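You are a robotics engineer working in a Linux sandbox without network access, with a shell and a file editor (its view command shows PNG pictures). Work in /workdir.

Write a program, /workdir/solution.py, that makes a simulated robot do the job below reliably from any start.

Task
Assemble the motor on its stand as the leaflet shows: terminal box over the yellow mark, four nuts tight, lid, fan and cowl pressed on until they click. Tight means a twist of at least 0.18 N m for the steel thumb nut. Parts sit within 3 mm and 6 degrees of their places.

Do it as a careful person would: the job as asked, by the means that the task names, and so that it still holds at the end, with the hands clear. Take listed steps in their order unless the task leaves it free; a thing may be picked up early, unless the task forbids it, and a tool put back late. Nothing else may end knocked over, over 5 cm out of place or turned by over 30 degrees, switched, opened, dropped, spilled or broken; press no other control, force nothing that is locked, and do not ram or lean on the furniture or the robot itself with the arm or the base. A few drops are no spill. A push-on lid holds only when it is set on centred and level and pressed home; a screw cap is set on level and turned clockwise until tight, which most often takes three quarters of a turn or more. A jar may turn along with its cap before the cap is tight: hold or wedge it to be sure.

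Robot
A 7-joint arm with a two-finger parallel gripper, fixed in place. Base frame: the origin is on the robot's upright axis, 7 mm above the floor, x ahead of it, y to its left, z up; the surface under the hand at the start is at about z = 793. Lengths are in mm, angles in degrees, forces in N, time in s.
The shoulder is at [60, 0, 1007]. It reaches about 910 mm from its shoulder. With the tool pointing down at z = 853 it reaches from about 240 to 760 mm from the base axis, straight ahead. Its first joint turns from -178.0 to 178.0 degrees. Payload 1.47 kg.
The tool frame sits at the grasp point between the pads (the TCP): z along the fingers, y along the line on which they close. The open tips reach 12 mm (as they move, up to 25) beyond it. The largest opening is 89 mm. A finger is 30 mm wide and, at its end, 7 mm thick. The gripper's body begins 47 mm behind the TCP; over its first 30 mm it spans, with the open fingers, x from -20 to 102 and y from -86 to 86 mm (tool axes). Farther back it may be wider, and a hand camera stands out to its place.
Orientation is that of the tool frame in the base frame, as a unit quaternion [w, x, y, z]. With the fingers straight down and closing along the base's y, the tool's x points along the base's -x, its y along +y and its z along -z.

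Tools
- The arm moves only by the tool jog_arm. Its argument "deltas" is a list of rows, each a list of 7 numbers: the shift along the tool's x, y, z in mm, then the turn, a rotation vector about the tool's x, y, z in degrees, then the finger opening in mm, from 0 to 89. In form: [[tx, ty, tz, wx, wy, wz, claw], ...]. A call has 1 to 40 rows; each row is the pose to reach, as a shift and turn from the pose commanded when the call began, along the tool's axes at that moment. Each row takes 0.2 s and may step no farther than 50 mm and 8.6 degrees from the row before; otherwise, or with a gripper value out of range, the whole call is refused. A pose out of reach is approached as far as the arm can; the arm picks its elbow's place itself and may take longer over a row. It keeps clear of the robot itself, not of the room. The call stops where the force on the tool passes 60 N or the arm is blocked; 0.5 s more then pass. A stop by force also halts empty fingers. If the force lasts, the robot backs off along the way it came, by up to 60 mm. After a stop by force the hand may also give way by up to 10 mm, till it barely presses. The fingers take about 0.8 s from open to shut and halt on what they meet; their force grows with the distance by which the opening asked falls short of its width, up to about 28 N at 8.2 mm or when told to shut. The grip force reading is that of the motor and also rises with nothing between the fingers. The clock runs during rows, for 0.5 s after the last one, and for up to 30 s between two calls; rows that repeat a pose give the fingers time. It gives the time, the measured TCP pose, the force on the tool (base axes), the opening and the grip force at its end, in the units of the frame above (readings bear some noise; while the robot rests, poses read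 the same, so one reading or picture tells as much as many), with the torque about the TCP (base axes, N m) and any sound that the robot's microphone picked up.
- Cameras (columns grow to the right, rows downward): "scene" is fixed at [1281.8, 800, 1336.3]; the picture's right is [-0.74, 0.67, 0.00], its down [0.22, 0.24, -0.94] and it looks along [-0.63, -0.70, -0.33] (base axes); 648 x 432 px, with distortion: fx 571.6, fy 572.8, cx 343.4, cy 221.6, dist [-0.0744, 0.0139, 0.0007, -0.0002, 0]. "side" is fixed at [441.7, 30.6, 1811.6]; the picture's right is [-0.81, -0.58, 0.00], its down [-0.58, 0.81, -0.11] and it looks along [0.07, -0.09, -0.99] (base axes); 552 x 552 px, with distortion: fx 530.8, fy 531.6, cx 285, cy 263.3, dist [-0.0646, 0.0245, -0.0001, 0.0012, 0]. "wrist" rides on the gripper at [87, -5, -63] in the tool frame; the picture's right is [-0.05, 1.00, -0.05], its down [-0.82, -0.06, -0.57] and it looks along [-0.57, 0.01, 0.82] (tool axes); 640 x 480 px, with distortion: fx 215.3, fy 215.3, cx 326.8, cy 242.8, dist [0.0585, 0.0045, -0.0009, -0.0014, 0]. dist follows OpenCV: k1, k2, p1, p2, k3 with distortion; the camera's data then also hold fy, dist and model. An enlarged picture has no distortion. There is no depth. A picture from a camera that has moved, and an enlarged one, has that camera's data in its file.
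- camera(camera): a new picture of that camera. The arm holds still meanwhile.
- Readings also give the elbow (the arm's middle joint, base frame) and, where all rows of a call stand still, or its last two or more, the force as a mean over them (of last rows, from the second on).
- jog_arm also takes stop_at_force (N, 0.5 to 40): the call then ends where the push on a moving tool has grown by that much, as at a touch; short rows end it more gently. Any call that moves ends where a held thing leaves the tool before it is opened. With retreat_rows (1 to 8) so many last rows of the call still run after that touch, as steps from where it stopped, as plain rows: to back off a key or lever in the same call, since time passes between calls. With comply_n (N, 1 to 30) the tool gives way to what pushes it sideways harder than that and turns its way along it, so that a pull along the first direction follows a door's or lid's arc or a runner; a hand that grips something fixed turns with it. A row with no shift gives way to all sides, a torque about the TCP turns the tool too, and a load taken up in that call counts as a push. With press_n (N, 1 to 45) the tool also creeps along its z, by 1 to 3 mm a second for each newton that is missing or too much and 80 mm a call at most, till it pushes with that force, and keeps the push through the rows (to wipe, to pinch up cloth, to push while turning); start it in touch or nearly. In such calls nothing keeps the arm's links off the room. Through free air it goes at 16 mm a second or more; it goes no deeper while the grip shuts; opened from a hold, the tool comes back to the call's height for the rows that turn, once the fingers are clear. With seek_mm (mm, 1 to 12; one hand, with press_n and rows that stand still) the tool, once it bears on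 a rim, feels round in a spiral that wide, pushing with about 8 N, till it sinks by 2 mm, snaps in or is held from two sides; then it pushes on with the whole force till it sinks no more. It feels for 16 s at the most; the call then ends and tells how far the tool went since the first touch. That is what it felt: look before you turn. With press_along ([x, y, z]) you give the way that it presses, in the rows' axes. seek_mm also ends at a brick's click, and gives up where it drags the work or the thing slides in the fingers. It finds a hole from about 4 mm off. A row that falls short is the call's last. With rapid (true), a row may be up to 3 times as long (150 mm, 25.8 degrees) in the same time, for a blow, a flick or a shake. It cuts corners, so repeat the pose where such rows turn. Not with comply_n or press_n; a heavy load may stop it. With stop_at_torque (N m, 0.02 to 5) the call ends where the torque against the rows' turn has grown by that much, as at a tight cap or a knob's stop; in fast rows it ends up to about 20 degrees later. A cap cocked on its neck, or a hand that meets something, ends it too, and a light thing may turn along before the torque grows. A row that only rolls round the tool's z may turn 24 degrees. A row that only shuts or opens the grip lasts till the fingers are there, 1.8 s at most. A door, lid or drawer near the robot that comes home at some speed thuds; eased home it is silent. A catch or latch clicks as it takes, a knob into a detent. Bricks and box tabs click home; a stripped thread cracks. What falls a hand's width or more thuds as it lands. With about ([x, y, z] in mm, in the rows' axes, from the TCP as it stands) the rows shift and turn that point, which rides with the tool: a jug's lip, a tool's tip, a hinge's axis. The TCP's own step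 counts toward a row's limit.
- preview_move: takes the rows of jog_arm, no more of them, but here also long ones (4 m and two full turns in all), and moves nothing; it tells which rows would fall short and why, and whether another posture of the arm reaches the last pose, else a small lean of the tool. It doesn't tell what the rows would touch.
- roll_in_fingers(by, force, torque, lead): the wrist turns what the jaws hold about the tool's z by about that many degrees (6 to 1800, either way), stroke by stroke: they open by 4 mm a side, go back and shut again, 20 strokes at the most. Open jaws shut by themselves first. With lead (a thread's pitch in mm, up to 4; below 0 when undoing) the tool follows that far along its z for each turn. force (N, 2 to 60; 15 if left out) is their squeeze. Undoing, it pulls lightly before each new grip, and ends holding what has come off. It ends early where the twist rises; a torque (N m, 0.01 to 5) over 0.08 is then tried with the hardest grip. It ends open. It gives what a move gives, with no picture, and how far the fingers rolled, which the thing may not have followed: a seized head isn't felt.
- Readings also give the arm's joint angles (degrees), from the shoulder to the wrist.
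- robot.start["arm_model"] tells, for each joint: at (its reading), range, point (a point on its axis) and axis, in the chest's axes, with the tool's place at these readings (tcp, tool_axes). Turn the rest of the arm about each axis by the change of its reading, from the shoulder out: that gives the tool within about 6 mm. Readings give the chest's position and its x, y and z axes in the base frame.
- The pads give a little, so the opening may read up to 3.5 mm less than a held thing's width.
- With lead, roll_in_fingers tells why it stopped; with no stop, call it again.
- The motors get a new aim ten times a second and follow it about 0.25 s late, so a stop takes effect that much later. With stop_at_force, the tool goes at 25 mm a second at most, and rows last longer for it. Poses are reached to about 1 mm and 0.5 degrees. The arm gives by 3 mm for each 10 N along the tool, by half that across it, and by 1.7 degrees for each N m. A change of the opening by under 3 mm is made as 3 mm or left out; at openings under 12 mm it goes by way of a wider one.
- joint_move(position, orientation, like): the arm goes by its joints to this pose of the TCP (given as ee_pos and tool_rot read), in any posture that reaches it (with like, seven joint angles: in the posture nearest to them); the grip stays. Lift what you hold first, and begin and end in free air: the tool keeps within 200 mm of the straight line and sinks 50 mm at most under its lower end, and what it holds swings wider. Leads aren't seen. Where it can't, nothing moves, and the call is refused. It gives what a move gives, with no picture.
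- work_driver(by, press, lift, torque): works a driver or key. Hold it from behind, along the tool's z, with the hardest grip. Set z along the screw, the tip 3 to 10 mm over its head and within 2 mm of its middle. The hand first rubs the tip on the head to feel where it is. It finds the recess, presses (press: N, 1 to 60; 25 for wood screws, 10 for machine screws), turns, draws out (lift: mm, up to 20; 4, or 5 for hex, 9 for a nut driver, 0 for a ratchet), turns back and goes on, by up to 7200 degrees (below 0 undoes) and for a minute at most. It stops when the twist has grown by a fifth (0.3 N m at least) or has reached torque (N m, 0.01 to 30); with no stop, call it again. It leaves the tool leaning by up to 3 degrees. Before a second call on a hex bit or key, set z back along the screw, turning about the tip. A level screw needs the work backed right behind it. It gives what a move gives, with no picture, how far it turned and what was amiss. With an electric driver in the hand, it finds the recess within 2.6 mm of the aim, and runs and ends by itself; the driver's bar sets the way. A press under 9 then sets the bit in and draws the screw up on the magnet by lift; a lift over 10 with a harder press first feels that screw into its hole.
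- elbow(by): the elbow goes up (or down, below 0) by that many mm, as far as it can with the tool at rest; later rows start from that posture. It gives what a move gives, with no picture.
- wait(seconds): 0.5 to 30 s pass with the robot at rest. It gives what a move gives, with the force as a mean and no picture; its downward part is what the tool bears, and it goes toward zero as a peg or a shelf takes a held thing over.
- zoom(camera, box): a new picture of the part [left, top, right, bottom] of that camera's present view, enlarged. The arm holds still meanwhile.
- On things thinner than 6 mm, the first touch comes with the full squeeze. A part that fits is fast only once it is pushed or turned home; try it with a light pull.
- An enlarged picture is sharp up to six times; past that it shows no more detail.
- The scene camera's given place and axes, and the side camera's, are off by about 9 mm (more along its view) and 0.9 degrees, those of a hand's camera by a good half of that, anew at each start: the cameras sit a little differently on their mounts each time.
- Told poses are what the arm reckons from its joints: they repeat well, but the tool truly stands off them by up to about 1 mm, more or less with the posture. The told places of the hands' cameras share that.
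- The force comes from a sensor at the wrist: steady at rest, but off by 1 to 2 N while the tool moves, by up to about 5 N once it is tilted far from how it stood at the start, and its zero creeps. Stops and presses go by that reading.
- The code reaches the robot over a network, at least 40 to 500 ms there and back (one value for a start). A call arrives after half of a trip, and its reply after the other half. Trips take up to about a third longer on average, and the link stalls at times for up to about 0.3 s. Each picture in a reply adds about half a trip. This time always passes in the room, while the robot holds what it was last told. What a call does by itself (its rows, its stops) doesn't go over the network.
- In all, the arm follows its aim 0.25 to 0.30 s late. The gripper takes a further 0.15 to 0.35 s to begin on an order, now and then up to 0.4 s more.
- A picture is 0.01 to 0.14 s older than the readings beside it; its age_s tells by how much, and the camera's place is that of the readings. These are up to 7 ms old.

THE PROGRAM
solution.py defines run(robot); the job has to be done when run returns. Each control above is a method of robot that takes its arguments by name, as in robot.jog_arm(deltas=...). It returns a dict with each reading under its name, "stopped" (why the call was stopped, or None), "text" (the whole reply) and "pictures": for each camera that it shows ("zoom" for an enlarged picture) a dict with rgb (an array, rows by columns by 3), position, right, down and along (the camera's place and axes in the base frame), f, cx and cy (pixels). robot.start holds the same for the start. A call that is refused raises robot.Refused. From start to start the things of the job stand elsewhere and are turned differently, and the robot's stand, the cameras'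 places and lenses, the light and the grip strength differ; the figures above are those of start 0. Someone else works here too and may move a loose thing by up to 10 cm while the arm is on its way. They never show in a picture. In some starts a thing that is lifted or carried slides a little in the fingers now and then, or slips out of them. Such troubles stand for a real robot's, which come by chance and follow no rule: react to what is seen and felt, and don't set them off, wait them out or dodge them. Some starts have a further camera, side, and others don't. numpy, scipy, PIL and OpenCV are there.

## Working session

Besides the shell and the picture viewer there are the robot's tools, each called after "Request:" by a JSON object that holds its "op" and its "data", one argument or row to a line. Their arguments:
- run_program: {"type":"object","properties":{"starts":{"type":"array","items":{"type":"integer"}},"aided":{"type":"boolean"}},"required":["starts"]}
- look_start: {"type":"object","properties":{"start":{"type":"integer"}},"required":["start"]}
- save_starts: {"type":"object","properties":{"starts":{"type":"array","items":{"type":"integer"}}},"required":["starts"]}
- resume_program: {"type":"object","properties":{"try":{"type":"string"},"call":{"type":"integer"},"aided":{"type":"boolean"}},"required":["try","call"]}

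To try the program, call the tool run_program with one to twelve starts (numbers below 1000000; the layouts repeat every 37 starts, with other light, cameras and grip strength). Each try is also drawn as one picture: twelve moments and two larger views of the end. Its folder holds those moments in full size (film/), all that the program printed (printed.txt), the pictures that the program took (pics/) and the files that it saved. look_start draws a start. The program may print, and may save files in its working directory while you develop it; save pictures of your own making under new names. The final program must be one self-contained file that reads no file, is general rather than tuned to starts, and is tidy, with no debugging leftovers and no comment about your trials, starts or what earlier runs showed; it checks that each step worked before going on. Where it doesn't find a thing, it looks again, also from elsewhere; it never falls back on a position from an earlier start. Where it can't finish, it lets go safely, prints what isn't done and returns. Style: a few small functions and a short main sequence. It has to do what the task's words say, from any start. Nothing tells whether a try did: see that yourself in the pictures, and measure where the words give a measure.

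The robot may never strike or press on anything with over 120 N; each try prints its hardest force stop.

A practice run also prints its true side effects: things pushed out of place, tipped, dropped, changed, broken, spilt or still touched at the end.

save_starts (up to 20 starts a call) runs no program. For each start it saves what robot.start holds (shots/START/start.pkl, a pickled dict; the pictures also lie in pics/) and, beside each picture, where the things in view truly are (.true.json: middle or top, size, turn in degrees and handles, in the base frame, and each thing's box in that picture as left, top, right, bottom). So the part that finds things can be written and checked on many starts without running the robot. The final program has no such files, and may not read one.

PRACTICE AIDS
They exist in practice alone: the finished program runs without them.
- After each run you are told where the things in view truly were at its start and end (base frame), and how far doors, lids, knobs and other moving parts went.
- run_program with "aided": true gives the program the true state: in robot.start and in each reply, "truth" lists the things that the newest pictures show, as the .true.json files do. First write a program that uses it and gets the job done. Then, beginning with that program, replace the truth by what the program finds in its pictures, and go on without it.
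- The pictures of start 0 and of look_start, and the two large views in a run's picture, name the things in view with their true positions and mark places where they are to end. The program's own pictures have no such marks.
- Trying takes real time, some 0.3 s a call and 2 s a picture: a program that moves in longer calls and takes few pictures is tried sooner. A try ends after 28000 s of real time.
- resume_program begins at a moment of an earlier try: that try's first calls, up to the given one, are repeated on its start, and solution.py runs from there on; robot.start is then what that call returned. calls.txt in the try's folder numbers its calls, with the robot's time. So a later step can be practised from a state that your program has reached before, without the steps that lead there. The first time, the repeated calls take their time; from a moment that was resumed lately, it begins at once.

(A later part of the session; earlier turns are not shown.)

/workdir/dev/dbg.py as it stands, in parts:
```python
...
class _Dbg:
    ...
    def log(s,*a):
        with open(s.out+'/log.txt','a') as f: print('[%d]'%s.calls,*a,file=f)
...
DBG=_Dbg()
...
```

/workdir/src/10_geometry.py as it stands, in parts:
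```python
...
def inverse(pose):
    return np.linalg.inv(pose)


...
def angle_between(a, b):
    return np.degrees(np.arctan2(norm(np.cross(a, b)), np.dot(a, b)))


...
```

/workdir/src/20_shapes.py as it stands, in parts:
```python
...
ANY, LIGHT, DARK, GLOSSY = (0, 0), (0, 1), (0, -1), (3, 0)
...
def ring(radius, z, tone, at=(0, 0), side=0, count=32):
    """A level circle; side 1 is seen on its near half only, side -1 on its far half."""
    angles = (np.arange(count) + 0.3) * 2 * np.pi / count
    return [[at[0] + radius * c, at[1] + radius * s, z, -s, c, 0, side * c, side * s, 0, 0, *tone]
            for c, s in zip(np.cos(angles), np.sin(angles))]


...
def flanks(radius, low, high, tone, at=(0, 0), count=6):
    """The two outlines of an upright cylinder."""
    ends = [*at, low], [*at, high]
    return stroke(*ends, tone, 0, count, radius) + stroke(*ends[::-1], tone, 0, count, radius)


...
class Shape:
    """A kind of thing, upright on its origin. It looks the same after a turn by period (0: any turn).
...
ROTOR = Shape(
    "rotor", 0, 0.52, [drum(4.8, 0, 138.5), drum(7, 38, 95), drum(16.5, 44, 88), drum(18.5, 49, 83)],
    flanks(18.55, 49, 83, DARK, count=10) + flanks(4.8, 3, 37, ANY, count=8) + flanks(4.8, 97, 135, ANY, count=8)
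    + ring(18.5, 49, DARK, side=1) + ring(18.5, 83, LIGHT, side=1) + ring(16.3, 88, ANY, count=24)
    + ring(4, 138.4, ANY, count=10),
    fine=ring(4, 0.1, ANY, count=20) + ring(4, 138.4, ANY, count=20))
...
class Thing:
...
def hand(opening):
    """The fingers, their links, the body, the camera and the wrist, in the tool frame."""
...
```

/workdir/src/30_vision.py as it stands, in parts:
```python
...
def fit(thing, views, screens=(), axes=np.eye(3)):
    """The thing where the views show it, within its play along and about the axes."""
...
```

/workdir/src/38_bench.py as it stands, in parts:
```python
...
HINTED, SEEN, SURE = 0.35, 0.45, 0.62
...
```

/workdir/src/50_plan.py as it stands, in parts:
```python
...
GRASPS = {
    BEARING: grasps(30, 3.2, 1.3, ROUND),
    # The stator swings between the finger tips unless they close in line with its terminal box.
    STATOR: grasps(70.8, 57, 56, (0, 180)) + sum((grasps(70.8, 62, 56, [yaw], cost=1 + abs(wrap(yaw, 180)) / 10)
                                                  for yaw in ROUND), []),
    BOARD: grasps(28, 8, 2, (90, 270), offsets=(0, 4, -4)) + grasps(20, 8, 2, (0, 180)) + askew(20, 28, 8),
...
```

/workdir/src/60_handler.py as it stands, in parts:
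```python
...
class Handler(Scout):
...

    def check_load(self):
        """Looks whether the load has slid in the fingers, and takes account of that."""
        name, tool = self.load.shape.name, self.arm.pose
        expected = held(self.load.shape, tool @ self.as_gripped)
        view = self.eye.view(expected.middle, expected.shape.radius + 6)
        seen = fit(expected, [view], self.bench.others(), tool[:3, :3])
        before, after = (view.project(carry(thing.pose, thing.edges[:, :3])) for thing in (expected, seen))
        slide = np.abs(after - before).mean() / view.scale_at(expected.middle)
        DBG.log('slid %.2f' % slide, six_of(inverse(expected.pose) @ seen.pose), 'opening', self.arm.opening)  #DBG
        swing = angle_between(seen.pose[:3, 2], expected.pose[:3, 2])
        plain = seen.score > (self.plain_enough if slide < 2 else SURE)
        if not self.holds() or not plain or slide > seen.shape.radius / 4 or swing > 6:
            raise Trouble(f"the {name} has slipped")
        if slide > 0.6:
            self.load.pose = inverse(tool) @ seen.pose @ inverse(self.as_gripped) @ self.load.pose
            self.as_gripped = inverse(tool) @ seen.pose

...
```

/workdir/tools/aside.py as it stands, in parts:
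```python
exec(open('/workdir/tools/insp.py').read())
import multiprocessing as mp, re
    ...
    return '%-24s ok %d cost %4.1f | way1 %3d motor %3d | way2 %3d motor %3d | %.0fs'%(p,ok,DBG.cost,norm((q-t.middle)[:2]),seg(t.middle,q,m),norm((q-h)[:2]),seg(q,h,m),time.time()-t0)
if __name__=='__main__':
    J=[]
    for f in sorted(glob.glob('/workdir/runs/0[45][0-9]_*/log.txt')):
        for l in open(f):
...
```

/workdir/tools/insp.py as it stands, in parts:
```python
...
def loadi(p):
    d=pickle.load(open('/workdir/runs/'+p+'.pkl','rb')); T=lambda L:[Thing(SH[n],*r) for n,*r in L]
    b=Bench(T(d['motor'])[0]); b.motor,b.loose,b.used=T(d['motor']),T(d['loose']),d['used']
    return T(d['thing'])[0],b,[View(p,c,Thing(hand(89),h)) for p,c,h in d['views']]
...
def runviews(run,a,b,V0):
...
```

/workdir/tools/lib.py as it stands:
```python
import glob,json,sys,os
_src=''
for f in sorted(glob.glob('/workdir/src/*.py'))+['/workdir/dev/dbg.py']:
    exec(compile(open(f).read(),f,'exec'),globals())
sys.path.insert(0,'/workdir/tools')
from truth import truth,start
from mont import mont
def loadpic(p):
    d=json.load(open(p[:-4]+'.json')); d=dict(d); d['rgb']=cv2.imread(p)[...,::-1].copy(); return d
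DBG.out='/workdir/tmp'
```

View /workdir/tmp/b.jpg

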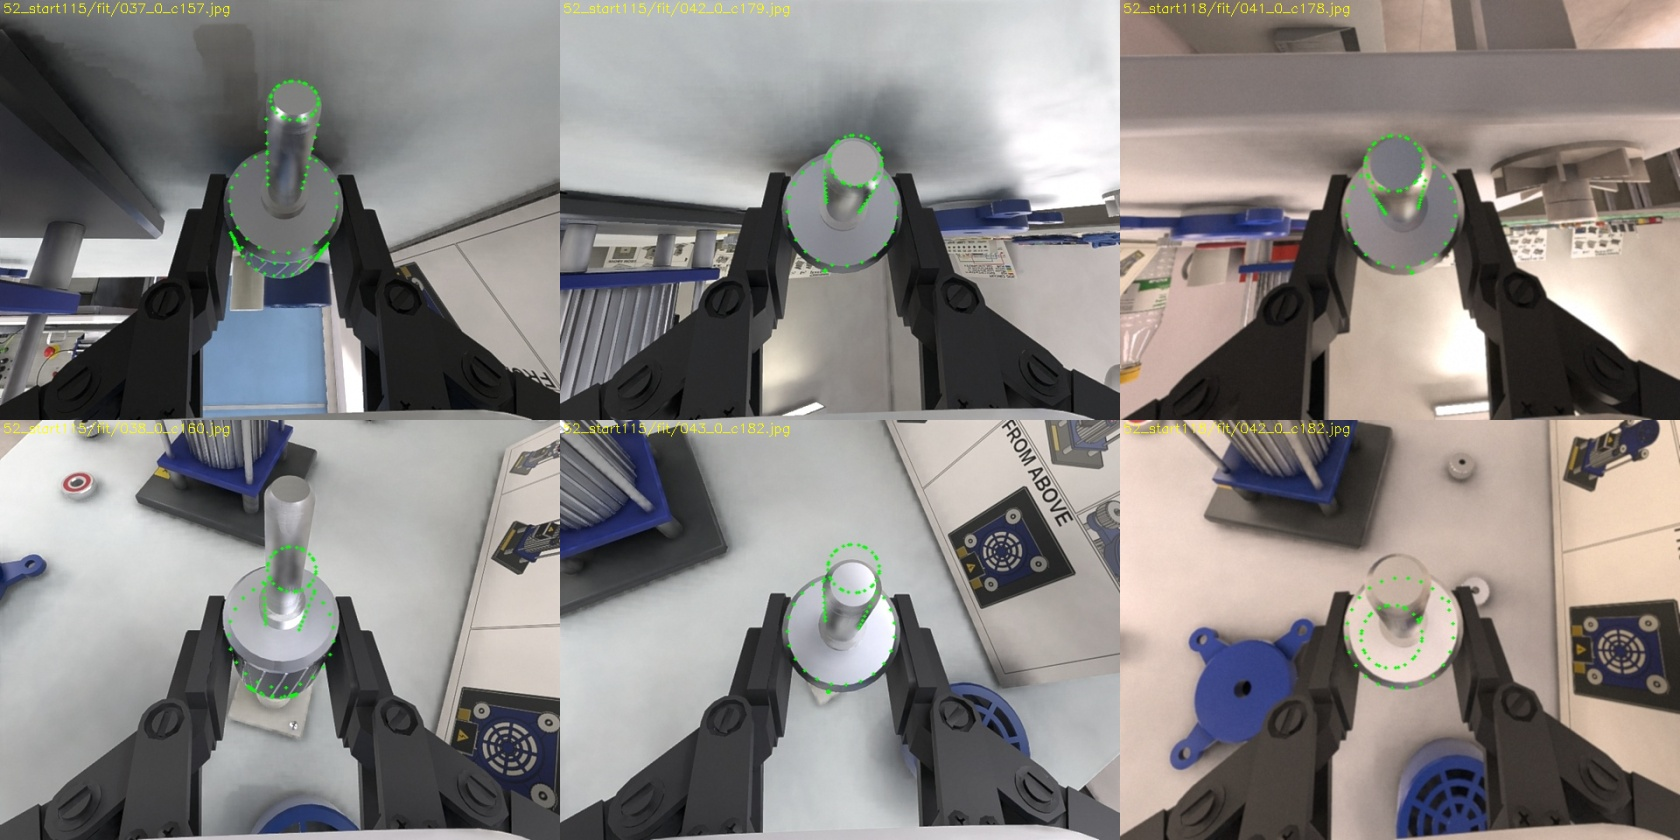

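```bash
cd /workdir && cat > tools/held.py <<'E'
exec(open('/workdir/tools/insp.py').read())
import multiprocessing as mp, re
cv2.setNumThreads(1); DBG.log=lambda *a:0; DBG.quiet=1
base=(flanks(18.55, 49, 83, DARK, count=10) + flanks(4.8, 3, 37, ANY, count=8) + flanks(4.8, 97, 135, ANY, count=8)
    + ring(18.5, 49, DARK, side=1) + ring(18.5, 83, LIGHT, side=1) + ring(16.3, 88, ANY, count=24)+ ring(4, 138.4, ANY, count=10))
def mk(extra): return Shape('rotor',0,ROTOR.clarity,ROTOR.solids,base+extra,fine=ring(4, 138.4, ANY, count=20))
MODELS=[ROTOR,mk(ring(4,138.4,ANY,count=14)+ring(4.8,137.4,ANY,side=-1,count=20)+ring(7,95,ANY,count=14)+ring(16.3,88,ANY,count=17)+ring(18.5,83,ANY,side=-1))]
def job(a):
    run,ci,ct,cc,w,tilt=a
    t,b,V=loadi('%s/insp_c%d'%(run,ci)); vt=runviews(run,ct,ct,V[0])[0]; vc=runviews(run,cc,cc,V[0])[0]
    for v in (vt,vc): v.carrier=Thing(hand(round(w)),v.carrier.pose)
    g=[g for g in GRASPS[ROTOR] if g.width==w and g.tilt==tilt][0]; out='%-13s %4d w%2d t%4d'%(run,cc,w,tilt)
    for M in MODELS:
        P=(3,0.3,3,0.3,4,0.3); T=vt.carrier.pose
        gr=fit(Thing(ROTOR,T@inverse(g.pose),(1.5,1.5,0,0,0,3)),[vt]); gr=gr if gr.score>SEEN else Thing(ROTOR,T@inverse(g.pose))
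        s=fit(Thing(M,gr.pose,P),[vt],[],T[:3,:3]); d=angle_between(s.pose[:3,2],gr.pose[:3,2]); ag=inverse(T)@(s if s.score>SEEN and d<3 else gr).pose
        T=vc.carrier.pose; e=Thing(M,T@ag,P); c=fit(e,[vc],[],T[:3,:3]); tight=fit(replace(e,play=(.5,.3,.5,.3,.5,.3)),[vc],[],T[:3,:3])
        out+=' | take %.2f d%.1f chk %.2f sw %4.1f tight %.2f'%(s.score,d,c.score,angle_between(c.pose[:3,2],e.pose[:3,2]),tight.score)
    return out
if __name__=='__main__':
    J=[]
    for f in sorted(glob.glob('/workdir/runs/0[45][0-9]_*/log.txt')):
        run=f.split('/')[3]; pl=ct=None
        if run<'045' : continue
        for l in open(f):
            m=re.match(r'\[(\d+)\] PLAN seat on rotor holder rotor w ([\d.]+) tilt (-?\d+)',l)
            if m: pl=(int(m[1]),float(m[2]),int(m[3]))
            elif 'PLAN' in l and 'none' not in l: pl=None
            if 'took rotor' in l: ct=int(re.match(r'\[(\d+)',l)[1])
            if 'check_load' in l and ' rotor ' in l and pl and ct: J.append((run,pl[0],ct,int(re.match(r'\[(\d+)',l)[1]),pl[1],pl[2])); pl=ct=None
    for o in mp.Pool(2).imap(job,J): print(o,flush=True)
E
time python3 tools/held.py 2>&1 | tail -75
```

```text
045_start21    222 w37 t -75 | take 1.00 d0.2 chk 0.96 sw  0.1 tight 0.96 | take 0.89 d0.4 chk 0.96 sw  0.3 tight 0.93
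045_start22    213 w37 t -75 | take 0.70 d0.4 chk 0.88 sw  0.5 tight 0.80 | take 0.78 d0.5 chk 0.94 sw  0.6 tight 0.85
045_start22    306 w37 t -65 | take 0.77 d2.5 chk 0.82 sw  2.2 tight 0.68 | take 0.84 d2.8 chk 0.99 sw  2.1 tight 0.80
045_start27    267 w37 t -65 | take 0.98 d8.5 chk 0.81 sw  1.0 tight 0.74 | take 0.60 d8.7 chk 0.93 sw  1.2 tight 0.82
045_start27    290 w37 t -55 | take 0.99 d0.2 chk 0.99 sw  0.1 tight 0.99 | take 0.99 d0.5 chk 1.11 sw  0.1 tight 1.10
045_start32    197 w37 t  55 | take 1.02 d0.1 chk 1.19 sw  0.2 tight 1.19 | take 0.91 d1.0 chk 1.09 sw  0.1 tight 1.09
045_start35    178 w 9 t  75 | take 0.95 d1.0 chk 1.21 sw  1.8 tight 0.99 | take 0.93 d1.0 chk 1.15 sw  1.9 tight 0.98
045_start7     191 w37 t -55 | take 0.75 d0.5 chk 0.90 sw  0.8 tight 0.78 | take 0.78 d0.4 chk 1.00 sw  1.4 tight 0.93
045_start8     224 w37 t -55 | take 0.82 d0.0 chk 1.06 sw  0.0 tight 1.06 | take 0.87 d0.3 chk 1.01 sw  1.4 tight 1.00
046_start15    189 w37 t -65 | take 0.48 d1.7 chk 1.00 sw  0.7 tight 0.96 | take 0.79 d3.2 chk 1.04 sw  1.6 tight 0.87
046_start18    219 w 9 t  75 | take 1.11 d3.0 chk 1.20 sw  2.3 tight 1.20 | take 1.03 d3.6 chk 1.05 sw  0.1 tight 1.05
046_start19    175 w37 t -75 | take 0.85 d0.3 chk 0.79 sw  0.7 tight 0.77 | take 0.85 d0.3 chk 0.76 sw  0.7 tight 0.75
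046_start23    163 w37 t -65 | take 0.90 d7.4 chk 0.66 sw  1.0 tight 0.73 | take 0.83 d3.0 chk 0.87 sw  1.7 tight 0.82
046_start23    255 w37 t -55 | take 0.92 d0.2 chk 0.80 sw  0.6 tight 0.88 | take 0.96 d1.1 chk 0.96 sw  0.9 tight 0.95
046_start24    163 w37 t -75 | take 0.79 d1.3 chk 1.06 sw  0.3 tight 1.06 | take 0.85 d1.5 chk 1.05 sw  0.2 tight 1.10
046_start28    231 w37 t -75 | take 0.54 d0.2 chk 0.96 sw  0.2 tight 0.96 | take 0.63 d0.3 chk 0.97 sw  0.2 tight 0.97
046_start30    202 w37 t  55 | take 1.04 d0.5 chk 1.11 sw  0.4 tight 0.73 | take 0.88 d1.5 chk 1.04 sw  0.7 tight 0.64
046_start33    200 w37 t -75 | take 0.69 d0.1 chk 0.75 sw  3.3 tight 0.44 | take 0.68 d0.2 chk 0.80 sw  3.5 tight 0.58
046_start34    198 w37 t -75 | take 0.68 d0.2 chk 0.78 sw  0.1 tight 0.71 | take 0.69 d0.1 chk 0.80 sw  0.2 tight 0.80
047_start37    203 w37 t -65 | take 1.00 d0.5 chk 0.55 sw  1.7 tight 0.59 | take 0.96 d3.0 chk 0.97 sw  6.3 tight 0.52
047_start38    165 w37 t -65 | take 0.84 d0.4 chk 0.75 sw  0.3 tight 0.69 | take 0.86 d0.6 chk 0.85 sw  0.0 tight 0.70
047_start39    227 w37 t -75 | take 0.74 d0.6 chk 0.79 sw  0.2 tight 0.69 | take 0.77 d0.9 chk 0.86 sw  0.4 tight 0.75
047_start41    199 w37 t -65 | take 0.74 d1.1 chk 0.80 sw  3.0 tight 0.37 | take 0.95 d2.4 chk 0.96 sw  3.9 tight 0.56
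047_start42    161 w37 t  45 | take 1.20 d0.4 chk 1.14 sw  0.2 tight 1.14 | take 1.09 d0.6 chk 1.04 sw  0.1 tight 1.03
047_start43    266 w37 t -65 | take 0.64 d4.9 chk 0.97 sw  0.4 tight 0.95 | take 0.82 d0.3 chk 1.01 sw  0.4 tight 1.00
047_start44    192 w37 t -55 | take 0.13 d3.5 chk 0.20 sw  3.5 tight 0.85 | take 0.71 d0.5 chk 0.88 sw  3.5 tight 0.83
047_start49    182 w37 t  45 | take 1.13 d0.9 chk 1.25 sw  0.0 tight 1.24 | take 1.06 d0.8 chk 1.10 sw  0.1 tight 1.13
047_start53    215 w37 t -65 | take 0.37 d2.4 chk 0.46 sw  4.8 tight 0.46 | take 0.79 d2.1 chk 0.91 sw  1.5 tight 0.75
047_start57    182 w37 t -75 | take 0.73 d0.2 chk 1.01 sw  0.3 tight 1.04 | take 0.70 d0.2 chk 0.99 sw  0.5 tight 0.99
047_start66     66 w37 t  55 | take 1.07 d0.7 chk 1.14 sw  0.3 tight 1.13 | take 0.95 d1.4 chk 1.06 sw  0.1 tight 1.06
047_start73    211 w37 t -55 | take 1.00 d0.1 chk 1.12 sw  1.1 tight 1.05 | take 0.96 d1.2 chk 0.99 sw  0.2 tight 0.98
049_start45    261 w37 t -55 | take 0.80 d0.4 chk 1.01 sw  0.3 tight 0.98 | take 0.75 d0.5 chk 0.98 sw  1.5 tight 0.88
049_start46    165 w37 t -55 | take 0.87 d0.1 chk 1.04 sw  4.2 tight 0.46 | take 0.92 d0.8 chk 1.11 sw  4.6 tight 0.44
049_start47    190 w37 t -75 | take 0.84 d0.2 chk 0.79 sw  0.0 tight 0.76 | take 0.87 d0.1 chk 0.78 sw  0.0 tight 0.76
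049_start48    178 w37 t -75 | take 0.61 d0.9 chk 0.85 sw  0.3 tight 0.82 | take 0.71 d3.4 chk 0.92 sw  1.0 tight 0.79
049_start50    188 w 9 t  75 | take 1.17 d0.1 chk 1.23 sw  0.1 tight 1.24 | take 1.06 d0.1 chk 1.26 sw  4.3 tight 1.18
049_start52    191 w37 t -65 | take 0.24 d4.8 chk 0.90 sw  0.4 tight 0.89 | take 0.39 d5.2 chk 1.02 sw  0.9 tight 0.92
049_start52    281 w37 t -55 | take 0.91 d0.4 chk 1.10 sw  1.0 tight 1.15 | take 1.02 d0.0 chk 1.17 sw  0.8 tight 1.13
049_start54    221 w37 t  55 | take 0.80 d0.4 chk 1.07 sw  3.5 tight 1.17 | take 0.78 d1.0 chk 0.99 sw  5.6 tight 0.98
049_start54    244 w37 t  55 | take 0.90 d1.0 chk 0.99 sw  1.1 tight 1.03 | take 0.81 d0.8 chk 0.94 sw  0.3 tight 0.95
049_start61    189 w37 t -75 | take 0.84 d0.5 chk 0.96 sw  2.5 tight 0.51 | take 0.85 d0.6 chk 0.92 sw  2.5 tight 0.51
049_start62    235 w37 t  45 | take 0.88 d0.9 chk 1.00 sw  2.5 tight 0.86 | take 0.88 d0.3 chk 0.84 sw  0.3 tight 0.82
049_start63    218 w37 t  55 | take 0.68 d0.4 chk 0.95 sw  1.2 tight 0.88 | take 0.73 d1.0 chk 0.78 sw  0.3 tight 0.87
049_start75    229 w37 t -65 | take 1.09 d9.6 chk 0.86 sw  3.1 tight 0.37 | take 0.63 d9.9 chk 0.89 sw  3.0 tight 0.51
049_start75    252 w37 t -65 | take 0.78 d0.2 chk 0.59 sw  5.8 tight 0.75 | take 0.85 d1.1 chk 0.86 sw  0.1 tight 0.75
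049_start75    273 w37 t -65 | take 0.71 d2.8 chk 0.54 sw  3.6 tight 0.41 | take 0.90 d0.7 chk 0.85 sw  3.3 tight 0.66
049_start76    177 w37 t -75 | take 0.73 d1.0 chk 0.64 sw  0.1 tight 0.65 | take 0.74 d1.4 chk 0.83 sw  0.4 tight 0.76
051_start103   249 w37 t  55 | take 1.02 d0.1 chk 1.19 sw  0.1 tight 1.18 | take 0.93 d1.8 chk 1.01 sw  2.2 tight 1.00
051_start106   272 w37 t -55 | take 0.53 d0.3 chk 1.03 sw  0.2 tight 1.06 | take 0.68 d0.0 chk 1.04 sw  0.6 tight 0.94
051_start109   180 w 9 t  75 | take 1.04 d1.2 chk 1.36 sw  2.5 tight 1.19 | take 0.97 d1.2 chk 1.26 sw  2.5 tight 1.07
052_start112   163 w37 t -75 | take 0.78 d0.8 chk 0.82 sw  0.3 tight 0.85 | take 0.81 d0.8 chk 0.82 sw  0.3 tight 0.83
052_start113   168 w37 t  55 | take 0.95 d0.4 chk 0.98 sw  0.4 tight 1.01 | take 0.86 d1.1 chk 0.83 sw  1.5 tight 0.84
052_start114   199 w37 t -65 | take 0.54 d1.9 chk 0.91 sw  0.8 tight 0.90 | take 0.73 d4.0 chk 1.03 sw  1.1 tight 0.94
052_start115   160 w37 t -65 | take 0.74 d1.2 chk -0.07 sw  5.4 tight 0.41 | take 0.95 d2.8 chk 0.74 sw  5.4 tight 0.38
052_start115   182 w37 t -55 | take 0.93 d0.8 chk 0.41 sw  1.3 tight 1.01 | take 0.95 d0.7 chk 1.06 sw  0.4 tight 1.08
052_start115   203 w37 t -55 | take 0.89 d0.6 chk 0.44 sw  1.3 tight 1.02 | take 0.91 d0.6 chk 1.01 sw  0.6 tight 1.00
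052_start116   175 w37 t  45 | take 1.17 d0.0 chk 1.06 sw  0.1 tight 1.03 | take 1.07 d0.3 chk 0.99 sw  0.1 tight 0.96
052_start117   165 w37 t -75 | take 0.91 d0.2 chk 1.06 sw  0.1 tight 1.06 | take 0.86 d0.2 chk 1.03 sw  0.1 tight 1.02
052_start118   182 w37 t -55 | take 0.79 d1.2 chk 1.01 sw  0.2 tight 0.98 | take 0.82 d1.0 chk 1.03 sw  0.2 tight 1.05
052_start118   205 w37 t -55 | take 0.74 d0.5 chk 1.13 sw  0.1 tight 1.13 | take 0.87 d0.9 chk 1.06 sw  0.3 tight 1.04
052_start119   244 w37 t -55 | take 0.87 d0.2 chk 1.02 sw  0.0 tight 1.01 | take 0.86 d0.3 chk 1.11 sw  0.4 tight 1.11
052_start120   183 w37 t -55 | take 0.31 d1.1 chk 0.78 sw  0.4 tight 0.83 | take 0.67 d0.1 chk 1.00 sw  0.3 tight 1.02
052_start121   189 w37 t -75 | take 0.67 d0.2 chk 0.81 sw  0.0 tight 0.81 | take 0.70 d0.1 chk 0.77 sw  0.0 tight 0.79
052_start122   226 w 9 t  75 | take 1.11 d2.1 chk 1.10 sw  2.6 tight 1.20 | take 0.98 d2.2 chk 1.04 sw  2.7 tight 1.03
052_start123   184 w37 t  45 | take 1.07 d0.1 chk 1.04 sw  0.1 tight 1.05 | take 1.01 d0.2 chk 0.95 sw  0.2 tight 0.97
real	0m55.611s
user	1m27.879s
sys	0m10.536s
```

```bash
cd /workdir && ls && cat src/20_shapes.py && cat tools/held.py
```

```text
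__pycache__
dev
pics
runs
shots
solution.py
src
src_v0
src_v1
src_v2
start0
tmp
tools
# ---------------------------------------------------------------- shapes

# An edge is a row: point, tangent, the side it is seen from, rod radius, colour channel, polarity.
# Its tone tells what the inner (left) side has more of; polarity 0 takes either way, channel 3 any colour.
ANY, LIGHT, DARK, GLOSSY = (0, 0), (0, 1), (0, -1), (3, 0)
RED, NOT_RED, BLUE, NOT_BLUE, YELLOW = (1, 1), (1, -1), (2, 1), (2, -1), (2, -1)
CHANNELS = np.array([[1 / 3, 1 / 3, 1 / 3], [0.5, -0.5, 0], [-0.25, -0.25, 0.5]], np.float32)
STUDS = [(36.8 * a, 36.8 * b) for a, b in ((1, 1), (-1, -1), (-1, 1), (1, -1))]


def ring(radius, z, tone, at=(0, 0), side=0, count=32):
    """A level circle; side 1 is seen on its near half only, side -1 on its far half."""
    angles = (np.arange(count) + 0.3) * 2 * np.pi / count
    return [[at[0] + radius * c, at[1] + radius * s, z, -s, c, 0, side * c, side * s, 0, 0, *tone]
            for c, s in zip(np.cos(angles), np.sin(angles))]


def stroke(start, end, tone, side=0, count=6, rod=0.0):
    start, end = np.array(start, float), np.array(end, float)
    along = unit(end - start)
    return [[*(start + (end - start) * (k + 0.5) / count), *along, *(side * np.cross(along, UP)), rod, *tone]
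            for k in range(count)]


def outline(corners, z, tone, side=0, count=6):
    """A level polygon, anticlockwise."""
    return [edge for a, b in zip(corners, [*corners[1:], corners[0]])
            for edge in stroke([*a, z], [*b, z], tone, side, count)]


def oblong(half_x, half_y, z, tone, at=(0, 0), side=0, count=6):
    corners = [(at[0] + a * half_x, at[1] + b * half_y) for a, b in ((-1, -1), (1, -1), (1, 1), (-1, 1))]
    return outline(corners, z, tone, side, count)


def flanks(radius, low, high, tone, at=(0, 0), count=6):
    """The two outlines of an upright cylinder."""
    ends = [*at, low], [*at, high]
    return stroke(*ends, tone, 0, count, radius) + stroke(*ends[::-1], tone, 0, count, radius)


def knurl(radius, z):
    return [[*edge[:3], *UP, *edge[6:]] for edge in ring(radius, z, ANY, side=1, count=27)]


def block_from_below(half_x, half_y, high):
    return oblong(half_x, half_y, 0, ANY, side=-1) + oblong(half_x, half_y, high, ANY, side=1) + [
        edge for x, y in product((-half_x, half_x), (-half_y, half_y)) for edge in stroke([x, y, 0], [x, y, high], ANY)]


def seen_from(*groups):
    """Shuffled edges, the level ones marked as seen from above (1), from below (-1) or both."""
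    edges = [[*edge, way * (edge[5] == 0)] for way, group in groups for edge in group]
    return np.random.default_rng(0).permutation(np.float32(edges).reshape(-1, 13))


def turned(edges, rotation):
    edges = np.array(edges, float)
    edges[:, :9] = carry(rotation, edges[:, :9].reshape(-1, 3)).reshape(-1, 9)
    return edges.tolist()


# A solid is an upright prism: middle x and y, half sizes, corner radius, lower and upper z.
def block(half_x, half_y, low, high, at=(0, 0)):
    return [*at, half_x, half_y, 0, low, high]


def drum(radius, low, high, at=(0, 0)):
    return [*at, 0, 0, radius, low, high]


def distance_to(solids, points):
    """The signed distance of each point from the nearest of the solids."""
    nearest = np.full(points.shape[:-1], np.inf)
    for x, y, half_x, half_y, radius, low, high in solids:
        dx, dy = np.abs(points[..., 0] - x) - half_x, np.abs(points[..., 1] - y) - half_y
        across = np.hypot(np.maximum(dx, 0), np.maximum(dy, 0)) + np.minimum(np.maximum(dx, dy), 0) - radius
        along = np.maximum(low - points[..., 2], points[..., 2] - high)
        outside = np.hypot(np.maximum(across, 0), np.maximum(along, 0))
        nearest = np.minimum(nearest, outside + np.minimum(np.maximum(across, along), 0))
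    return nearest


def skin_of(solids, step=4.0):
    """Points on the tops and sides of the solids."""
    def ticks(low, high):
        return np.linspace(low, high, int(np.ceil((high - low) / step)) + 1)

    points = []
    for x, y, half_x, half_y, radius, low, high in solids:
        if radius:
            rim = [(radius * np.cos(a), radius * np.sin(a)) for a in ticks(0, 3 * np.pi * radius) / radius / 1.5]
            top = grid(np.zeros(3), radius, step)[:, :2]
        else:
            top = list(product(ticks(-half_x, half_x), ticks(-half_y, half_y)))
            rim = [(a, b) for a, b in top if abs(a) == half_x or abs(b) == half_y]
        points += [(x + a, y + b, high) for a, b in top]
        points += [(x + a, y + b, z) for a, b in rim for z in ticks(low, high)]
    return np.array(points, float)


class Shape:
    """A kind of thing, upright on its origin. It looks the same after a turn by period (0: any turn).

    It is found by its bold edges, which pictures commonly show with that clarity, and once it has tumbled also by
    those under it. The fine ones only serve to place it more exactly.
    """

    def __init__(self, name, period, clarity, solids, bold=(), fine=(), under=(), hollows=(), grain=4.0):
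        self.name, self.period, self.clarity, self.solids, self.hollows = name, period, clarity, solids, hollows
        self.bold, self.fine = seen_from((0, bold)), seen_from((0, fine))
        self.tumbled = seen_from((1, bold), (-1, under)) if under else self.bold
        skin = skin_of(solids, grain)
        self.skin = skin[distance_to(hollows, skin) > 0]
        self.middle = UP * self.skin[:, 2].max() / 2
        self.radius = norm(self.skin - self.middle).max()

    def resting(self, tilt):
        """The pose in which it touches level ground with that tilt, its middle over the origin."""
        pose = tilt @ shift(*-self.middle)
        return shift(z=-carry(pose, self.skin)[:, 2].min()) @ pose


MARK = oblong(35.1, 8.1, 14, YELLOW, (0, -58.95), count=10)
STAND = Shape(
    "stand", 360, 0.6,
    [block(66, 70, 0, 14), block(46, 46, 14, 47), drum(29.5, 47, 51)] + [drum(3, 47, 144, at) for at in STUDS],
    MARK + oblong(46.1, 46.1, 46.55, BLUE, side=-1, count=12)
    + ring(29.5, 50.8, NOT_BLUE) + ring(25.8, 53, BLUE) + ring(19.1, 56, NOT_BLUE) + ring(6.8, 51.1, DARK, count=16)
    + sum((flanks(2.97, 60, 124, ANY, at, 5) + ring(2.03, 144.1, ANY, at, count=8) for at in STUDS), []))
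HOLDER = Shape(
    "rotor holder", 90, 0.62, [block(25, 25, 0, 5), drum(13, 5, 43.3)],
    ring(13, 43.3, ANY) + ring(5.5, 43.1, DARK, count=24) + flanks(13, 8, 40, ANY)
    + oblong(25, 25, 4.5, ANY, side=-1) + oblong(25, 25, 0.5, ANY, side=1),
    hollows=[drum(5.5, 5, 99)])
LEAFLET = Shape(
    "leaflet", 360, 0.75, [block(210, 155, -9, 0, (0, 155))],
    oblong(32, 34, 0, DARK, (121, 51), count=8) + ring(8, 0, DARK, (-131.5, 90), count=10)
    + ring(8.5, 0, DARK, (-161.5, 68), count=8) + stroke([-73, 31, 0], [-33, 17, 0], DARK)
    + stroke([-33, 17, 0], [-8.5, 41, 0], DARK) + stroke([-32, 92, 0], [-48, 92, 0], DARK, count=3)
    + stroke([-189, 202, 0], [-153, 191.5, 0], DARK) + stroke([-153, 191.5, 0], [-133.5, 213, 0], DARK),
    grain=9.0)
BEARING = Shape(
    "ball bearing", 0, 0.75, [drum(15, 0, 9)],
    ring(12.22, 9, RED, count=40) + ring(8.02, 9, NOT_RED) + ring(6.06, 9, ANY, count=12),
    under=ring(12.22, 0, NOT_RED) + ring(8.02, 0, RED) + ring(15, 0, ANY, side=1) + ring(15, 9, ANY, side=1)
    + flanks(15, 1, 8, ANY, count=4))
STATOR = Shape(
    "stator", 360, 0.7,
    [drum(35.4, 0, 76.4), drum(33, 76, 80), block(20, 16, 40, 46, (0, -53)), block(17, 13, 46, 53.5, (0, -53))],
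    ring(29.9, 79.8, ANY, count=40) + ring(33, 79.8, ANY, side=-1) + flanks(35.3, 5, 75, ANY)
    + oblong(19.7, 15.7, 45.7, DARK, (0, -53), -1, 10) + oblong(20, 16, 40.8, DARK, (0, -53), 1, 10),
    under=ring(33, 79.8, ANY, side=1) + ring(33, 0, ANY) + ring(29.9, 0, ANY)
    + oblong(20, 16, 45.7, LIGHT, (0, -53), 1),
    hollows=[drum(29.9, 62, 99), drum(20, -9, 99)])
BOARD = Shape(
    "terminal board", 180, 0.65, [block(14, 10, 0, 17)] + [drum(1.5, 17, 21.6, (x, 0)) for x in (-8.5, 0, 8.5)],
    oblong(14.05, 10.05, 17, ANY, count=8) + oblong(14, 10, 0, ANY, side=1, count=4)
    + sum((ring(3.05, 18.6, YELLOW, (x, 0), count=14) for x in (-8.5, 0, 8.5)), []),
    under=block_from_below(14, 10, 17)
    + sum((flanks(3, 17.4, 19, YELLOW, (x, 0), 2) + flanks(1.5, 19.5, 21.5, YELLOW, (x, 0), 2)
           + ring(1.5, 21.8, BLUE, (x, 0), 1, 6) for x in (-8.5, 0, 8.5)), []))
LID = Shape(
    "terminal box lid", 360, 0.7, [block(20.2, 16.2, 0, 24.5)],
    outline([(-8.05, -7.05), (8.05, -7.05), (0, 7.1)], 26.2, YELLOW, count=10)
    + oblong(20, 16, 25.4, ANY, side=-1, count=10) + oblong(20.25, 16.25, 0, ANY, side=1, count=8),
    under=block_from_below(20.2, 16.2, 25.4) + oblong(17.5, 13.5, 0, LIGHT, count=10))
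ROTOR = Shape(
    "rotor", 0, 0.52, [drum(4.8, 0, 138.5), drum(7, 38, 95), drum(16.5, 44, 88), drum(18.5, 49, 83)],
    flanks(18.55, 49, 83, DARK, count=10) + flanks(4.8, 3, 37, ANY, count=8) + flanks(4.8, 97, 135, ANY, count=8)
    + ring(18.5, 49, DARK, side=1) + ring(18.5, 83, LIGHT, side=1) + ring(16.3, 88, ANY, count=24)
    + ring(4, 138.4, ANY, count=10),
    fine=ring(4, 0.1, ANY, count=20) + ring(4, 138.4, ANY, count=20))
SHIELD = Shape(
    "end shield", 90, 0.52,
    [drum(33, 0, 17.2), drum(31, 17, 18.8)] + [drum(9, 6.5, 12.7, (k * x, k * y)) for x, y in STUDS for k in (0.75, 1)],
    ring(5.95, 18.75, NOT_BLUE, side=1, count=16) + ring(33, 17.15, BLUE, side=-1, count=40)
    + sum((ring(3.73, 12.7, ANY, at, count=10) + ring(8.95, 12.7, BLUE, at, -1, 14)
           + ring(8.95, 6.55, BLUE, at, 1, 14) for at in STUDS), []),
    under=ring(15.3, 2.5, LIGHT) + ring(19.2, 0, DARK) + ring(25.8, 2.3, LIGHT) + ring(29.7, 4.6, DARK)
    + sum((ring(3.73, 6.5, ANY, at, count=10) + ring(8.95, 6.55, NOT_BLUE, at, -1, 14)
           + ring(8.95, 12.7, NOT_BLUE, at, 1, 14) for at in STUDS), []),
    hollows=[drum(31, -9, 5)])
NUT = Shape(
    "thumb nut", 0, 0.65, [drum(7, 0, 5), drum(11.7, 5, 15.3)],
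    ring(3.3, 16, DARK) + ring(11.2, 15.8, ANY) + ring(11.7, 5.3, ANY, side=1, count=20),
    under=ring(3.3, 1.1, LIGHT, count=20) + ring(4.4, 0, ANY, count=20) + ring(6.9, 0, ANY) + ring(11.2, 5.1, ANY)
    + ring(11.7, 15.5, ANY, side=1, count=20) + ring(7, 0, ANY, side=1, count=14) + flanks(7, 0.5, 4.5, ANY, count=3)
    + flanks(11.8, 6, 15, ANY, count=4) + knurl(11.7, 8.5) + knurl(11.7, 12.5),
    hollows=[drum(4.4, -9, 1.5)])
# In the shade of the hand, a nut's bore may be lighter than its top.
IN_HAND = {NUT: Shape(NUT.name, 0, NUT.clarity, NUT.solids,
                      ring(3.3, 16, ANY) + ring(11.2, 15.8, ANY) + ring(11.7, 5.3, ANY, side=1, count=20))}
FAN = Shape(
    "cooling fan", 45, 0.55,
    [drum(29, 0, 2), drum(9, 2, 23.4), block(28.5, 0.8, 2, 10.3), block(0.8, 28.5, 2, 10.3)],
    ring(9.03, 23, ANY, side=-1) + ring(8.3, 24, ANY, side=1) + ring(29.05, 1.9, ANY)
    + flanks(9.05, 12, 22, ANY, count=3)
    + sum((turned(stroke([11, y, 10.35], [28, y, 10.35], ANY, count=3), turn(z=angle))
           for angle in range(0, 360, 45) for y in (-0.82, 0.82)), []),
    under=ring(29.05, 0, ANY) + ring(5, 0, ANY, count=16))
COWL = Shape(
    "fan cowl", 0, 0.62, [drum(35.4, 0, 38)],
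    ring(35.47, 37.9, GLOSSY, side=-1, count=48) + ring(35.4, 0, BLUE, side=1) + flanks(35.45, 3, 36, BLUE)
    + ring(28.97, 39.4, GLOSSY, side=1) + ring(23.6, 39.4, GLOSSY, side=-1) + ring(20.45, 39.4, GLOSSY, side=1)
    + ring(15.07, 39.4, GLOSSY, side=-1, count=20),
    under=ring(35.4, 0, NOT_BLUE, side=-1) + ring(35.4, 37.5, NOT_BLUE, side=1) + ring(34, 0, LIGHT, side=1)
    + sum((ring(radius, 37.4, GLOSSY, count=24) for radius in (29.1, 23.5, 20.5, 15)), []),
    hollows=[drum(32.5, -9, 37.3)])


# How far a thing may be from where it is thought to be: along and about x, y and z.
ON_TABLE, ANYHOW, FIRM = (4, 4, 0.2, 0, 0, 6), (5, 5, 5, 6, 6, 6), (1, 1, 0, 0, 0, 0.3)


@dataclass(eq=False)
class Thing:
    shape: Shape
    pose: np.ndarray
    play: tuple = ON_TABLE
    score: float = 0.0

    @property
    def middle(self):
        return carry(self.pose, self.shape.middle)

    @property
    def edges(self):
        return self.shape.bold if self.pose[2, 2] > 0.8 else self.shape.tumbled

    @property
    def clarity(self):
        return self.shape.clarity * (1 if self.edges is self.shape.bold else 0.84)

    @property
    def skin(self):
        return carry(self.pose, self.shape.skin)

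    def distance_to(self, points):
        local = carry(inverse(self.pose), points)
        return np.maximum(distance_to(self.shape.solids, local), -distance_to(self.shape.hollows, local))


def best_first(things):
    return sorted(things, key=lambda thing: -thing.score)


def tip_reach(opening):
    """How far the finger tips stand beyond the TCP: they swing on 55 mm links."""
    return np.sqrt(55 ** 2 - (opening / 2 - 9) ** 2) - 30


@lru_cache
def hand(opening):
    """The fingers, their links, the body, the camera and the wrist, in the tool frame."""
    tip, inner = tip_reach(opening), opening / 2
    finger = [(15.5, 7, 14, 0), (15.5, 14, 41, 14), (15.5, 18, 52, 40), (13, 25, 58, 50), (13, 32, 72, 57),
              (7, 53 - 0.11 * opening, 110, 66)]
    fingers = [block(half_x, thick / 2, tip - back, tip - front, (0, side * (inner + thick / 2)))
               for half_x, thick, back, front in finger for side in (-1, 1)]
    body = [block(23, 51, -80, -47), block(38, 51, -150, -80), block(27, 16, -128, -68, (-28, 0)),
            block(42, 20, -130, -50, (70, 0)), drum(48, -295, -150)]
    return Shape("hand", 360, 1, fingers + body, grain=25.0)
exec(open('/workdir/tools/insp.py').read())
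import multiprocessing as mp, re
cv2.setNumThreads(1); DBG.log=lambda *a:0; DBG.quiet=1
base=(flanks(18.55, 49, 83, DARK, count=10) + flanks(4.8, 3, 37, ANY, count=8) + flanks(4.8, 97, 135, ANY, count=8)
    + ring(18.5, 49, DARK, side=1) + ring(18.5, 83, LIGHT, side=1) + ring(16.3, 88, ANY, count=24)+ ring(4, 138.4, ANY, count=10))
def mk(extra): return Shape('rotor',0,ROTOR.clarity,ROTOR.solids,base+extra,fine=ring(4, 138.4, ANY, count=20))
MODELS=[ROTOR,mk(ring(4,138.4,ANY,count=14)+ring(4.8,137.4,ANY,side=-1,count=20)+ring(7,95,ANY,count=14)+ring(16.3,88,ANY,count=17)+ring(18.5,83,ANY,side=-1))]
def job(a):
    run,ci,ct,cc,w,tilt=a
    t,b,V=loadi('%s/insp_c%d'%(run,ci)); vt=runviews(run,ct,ct,V[0])[0]; vc=runviews(run,cc,cc,V[0])[0]
    for v in (vt,vc): v.carrier=Thing(hand(round(w)),v.carrier.pose)
    g=[g for g in GRASPS[ROTOR] if g.width==w and g.tilt==tilt][0]; out='%-13s %4d w%2d t%4d'%(run,cc,w,tilt)
    for M in MODELS:
        P=(3,0.3,3,0.3,4,0.3); T=vt.carrier.pose
        gr=fit(Thing(ROTOR,T@inverse(g.pose),(1.5,1.5,0,0,0,3)),[vt]); gr=gr if gr.score>SEEN else Thing(ROTOR,T@inverse(g.pose))
        s=fit(Thing(M,gr.pose,P),[vt],[],T[:3,:3]); d=angle_between(s.pose[:3,2],gr.pose[:3,2]); ag=inverse(T)@(s if s.score>SEEN and d<3 else gr).pose
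        T=vc.carrier.pose; e=Thing(M,T@ag,P); c=fit(e,[vc],[],T[:3,:3]); tight=fit(replace(e,play=(.5,.3,.5,.3,.5,.3)),[vc],[],T[:3,:3])
        out+=' | take %.2f d%.1f chk %.2f sw %4.1f tight %.2f'%(s.score,d,c.score,angle_between(c.pose[:3,2],e.pose[:3,2]),tight.score)
    return out
if __name__=='__main__':
    J=[]
    for f in sorted(glob.glob('/workdir/runs/0[45][0-9]_*/log.txt')):
        run=f.split('/')[3]; pl=ct=None
        if run<'045' : continue
        for l in open(f):
            m=re.match(r'\[(\d+)\] PLAN seat on rotor holder rotor w ([\d.]+) tilt (-?\d+)',l)
            if m: pl=(int(m[1]),float(m[2]),int(m[3]))
            elif 'PLAN' in l and 'none' not in l: pl=None
            if 'took rotor' in l: ct=int(re.match(r'\[(\d+)',l)[1])
            if 'check_load' in l and ' rotor ' in l and pl and ct: J.append((run,pl[0],ct,int(re.match(r'\[(\d+)',l)[1]),pl[1],pl[2])); pl=ct=None
    for o in mp.Pool(2).imap(job,J): print(o,flush=True)
```

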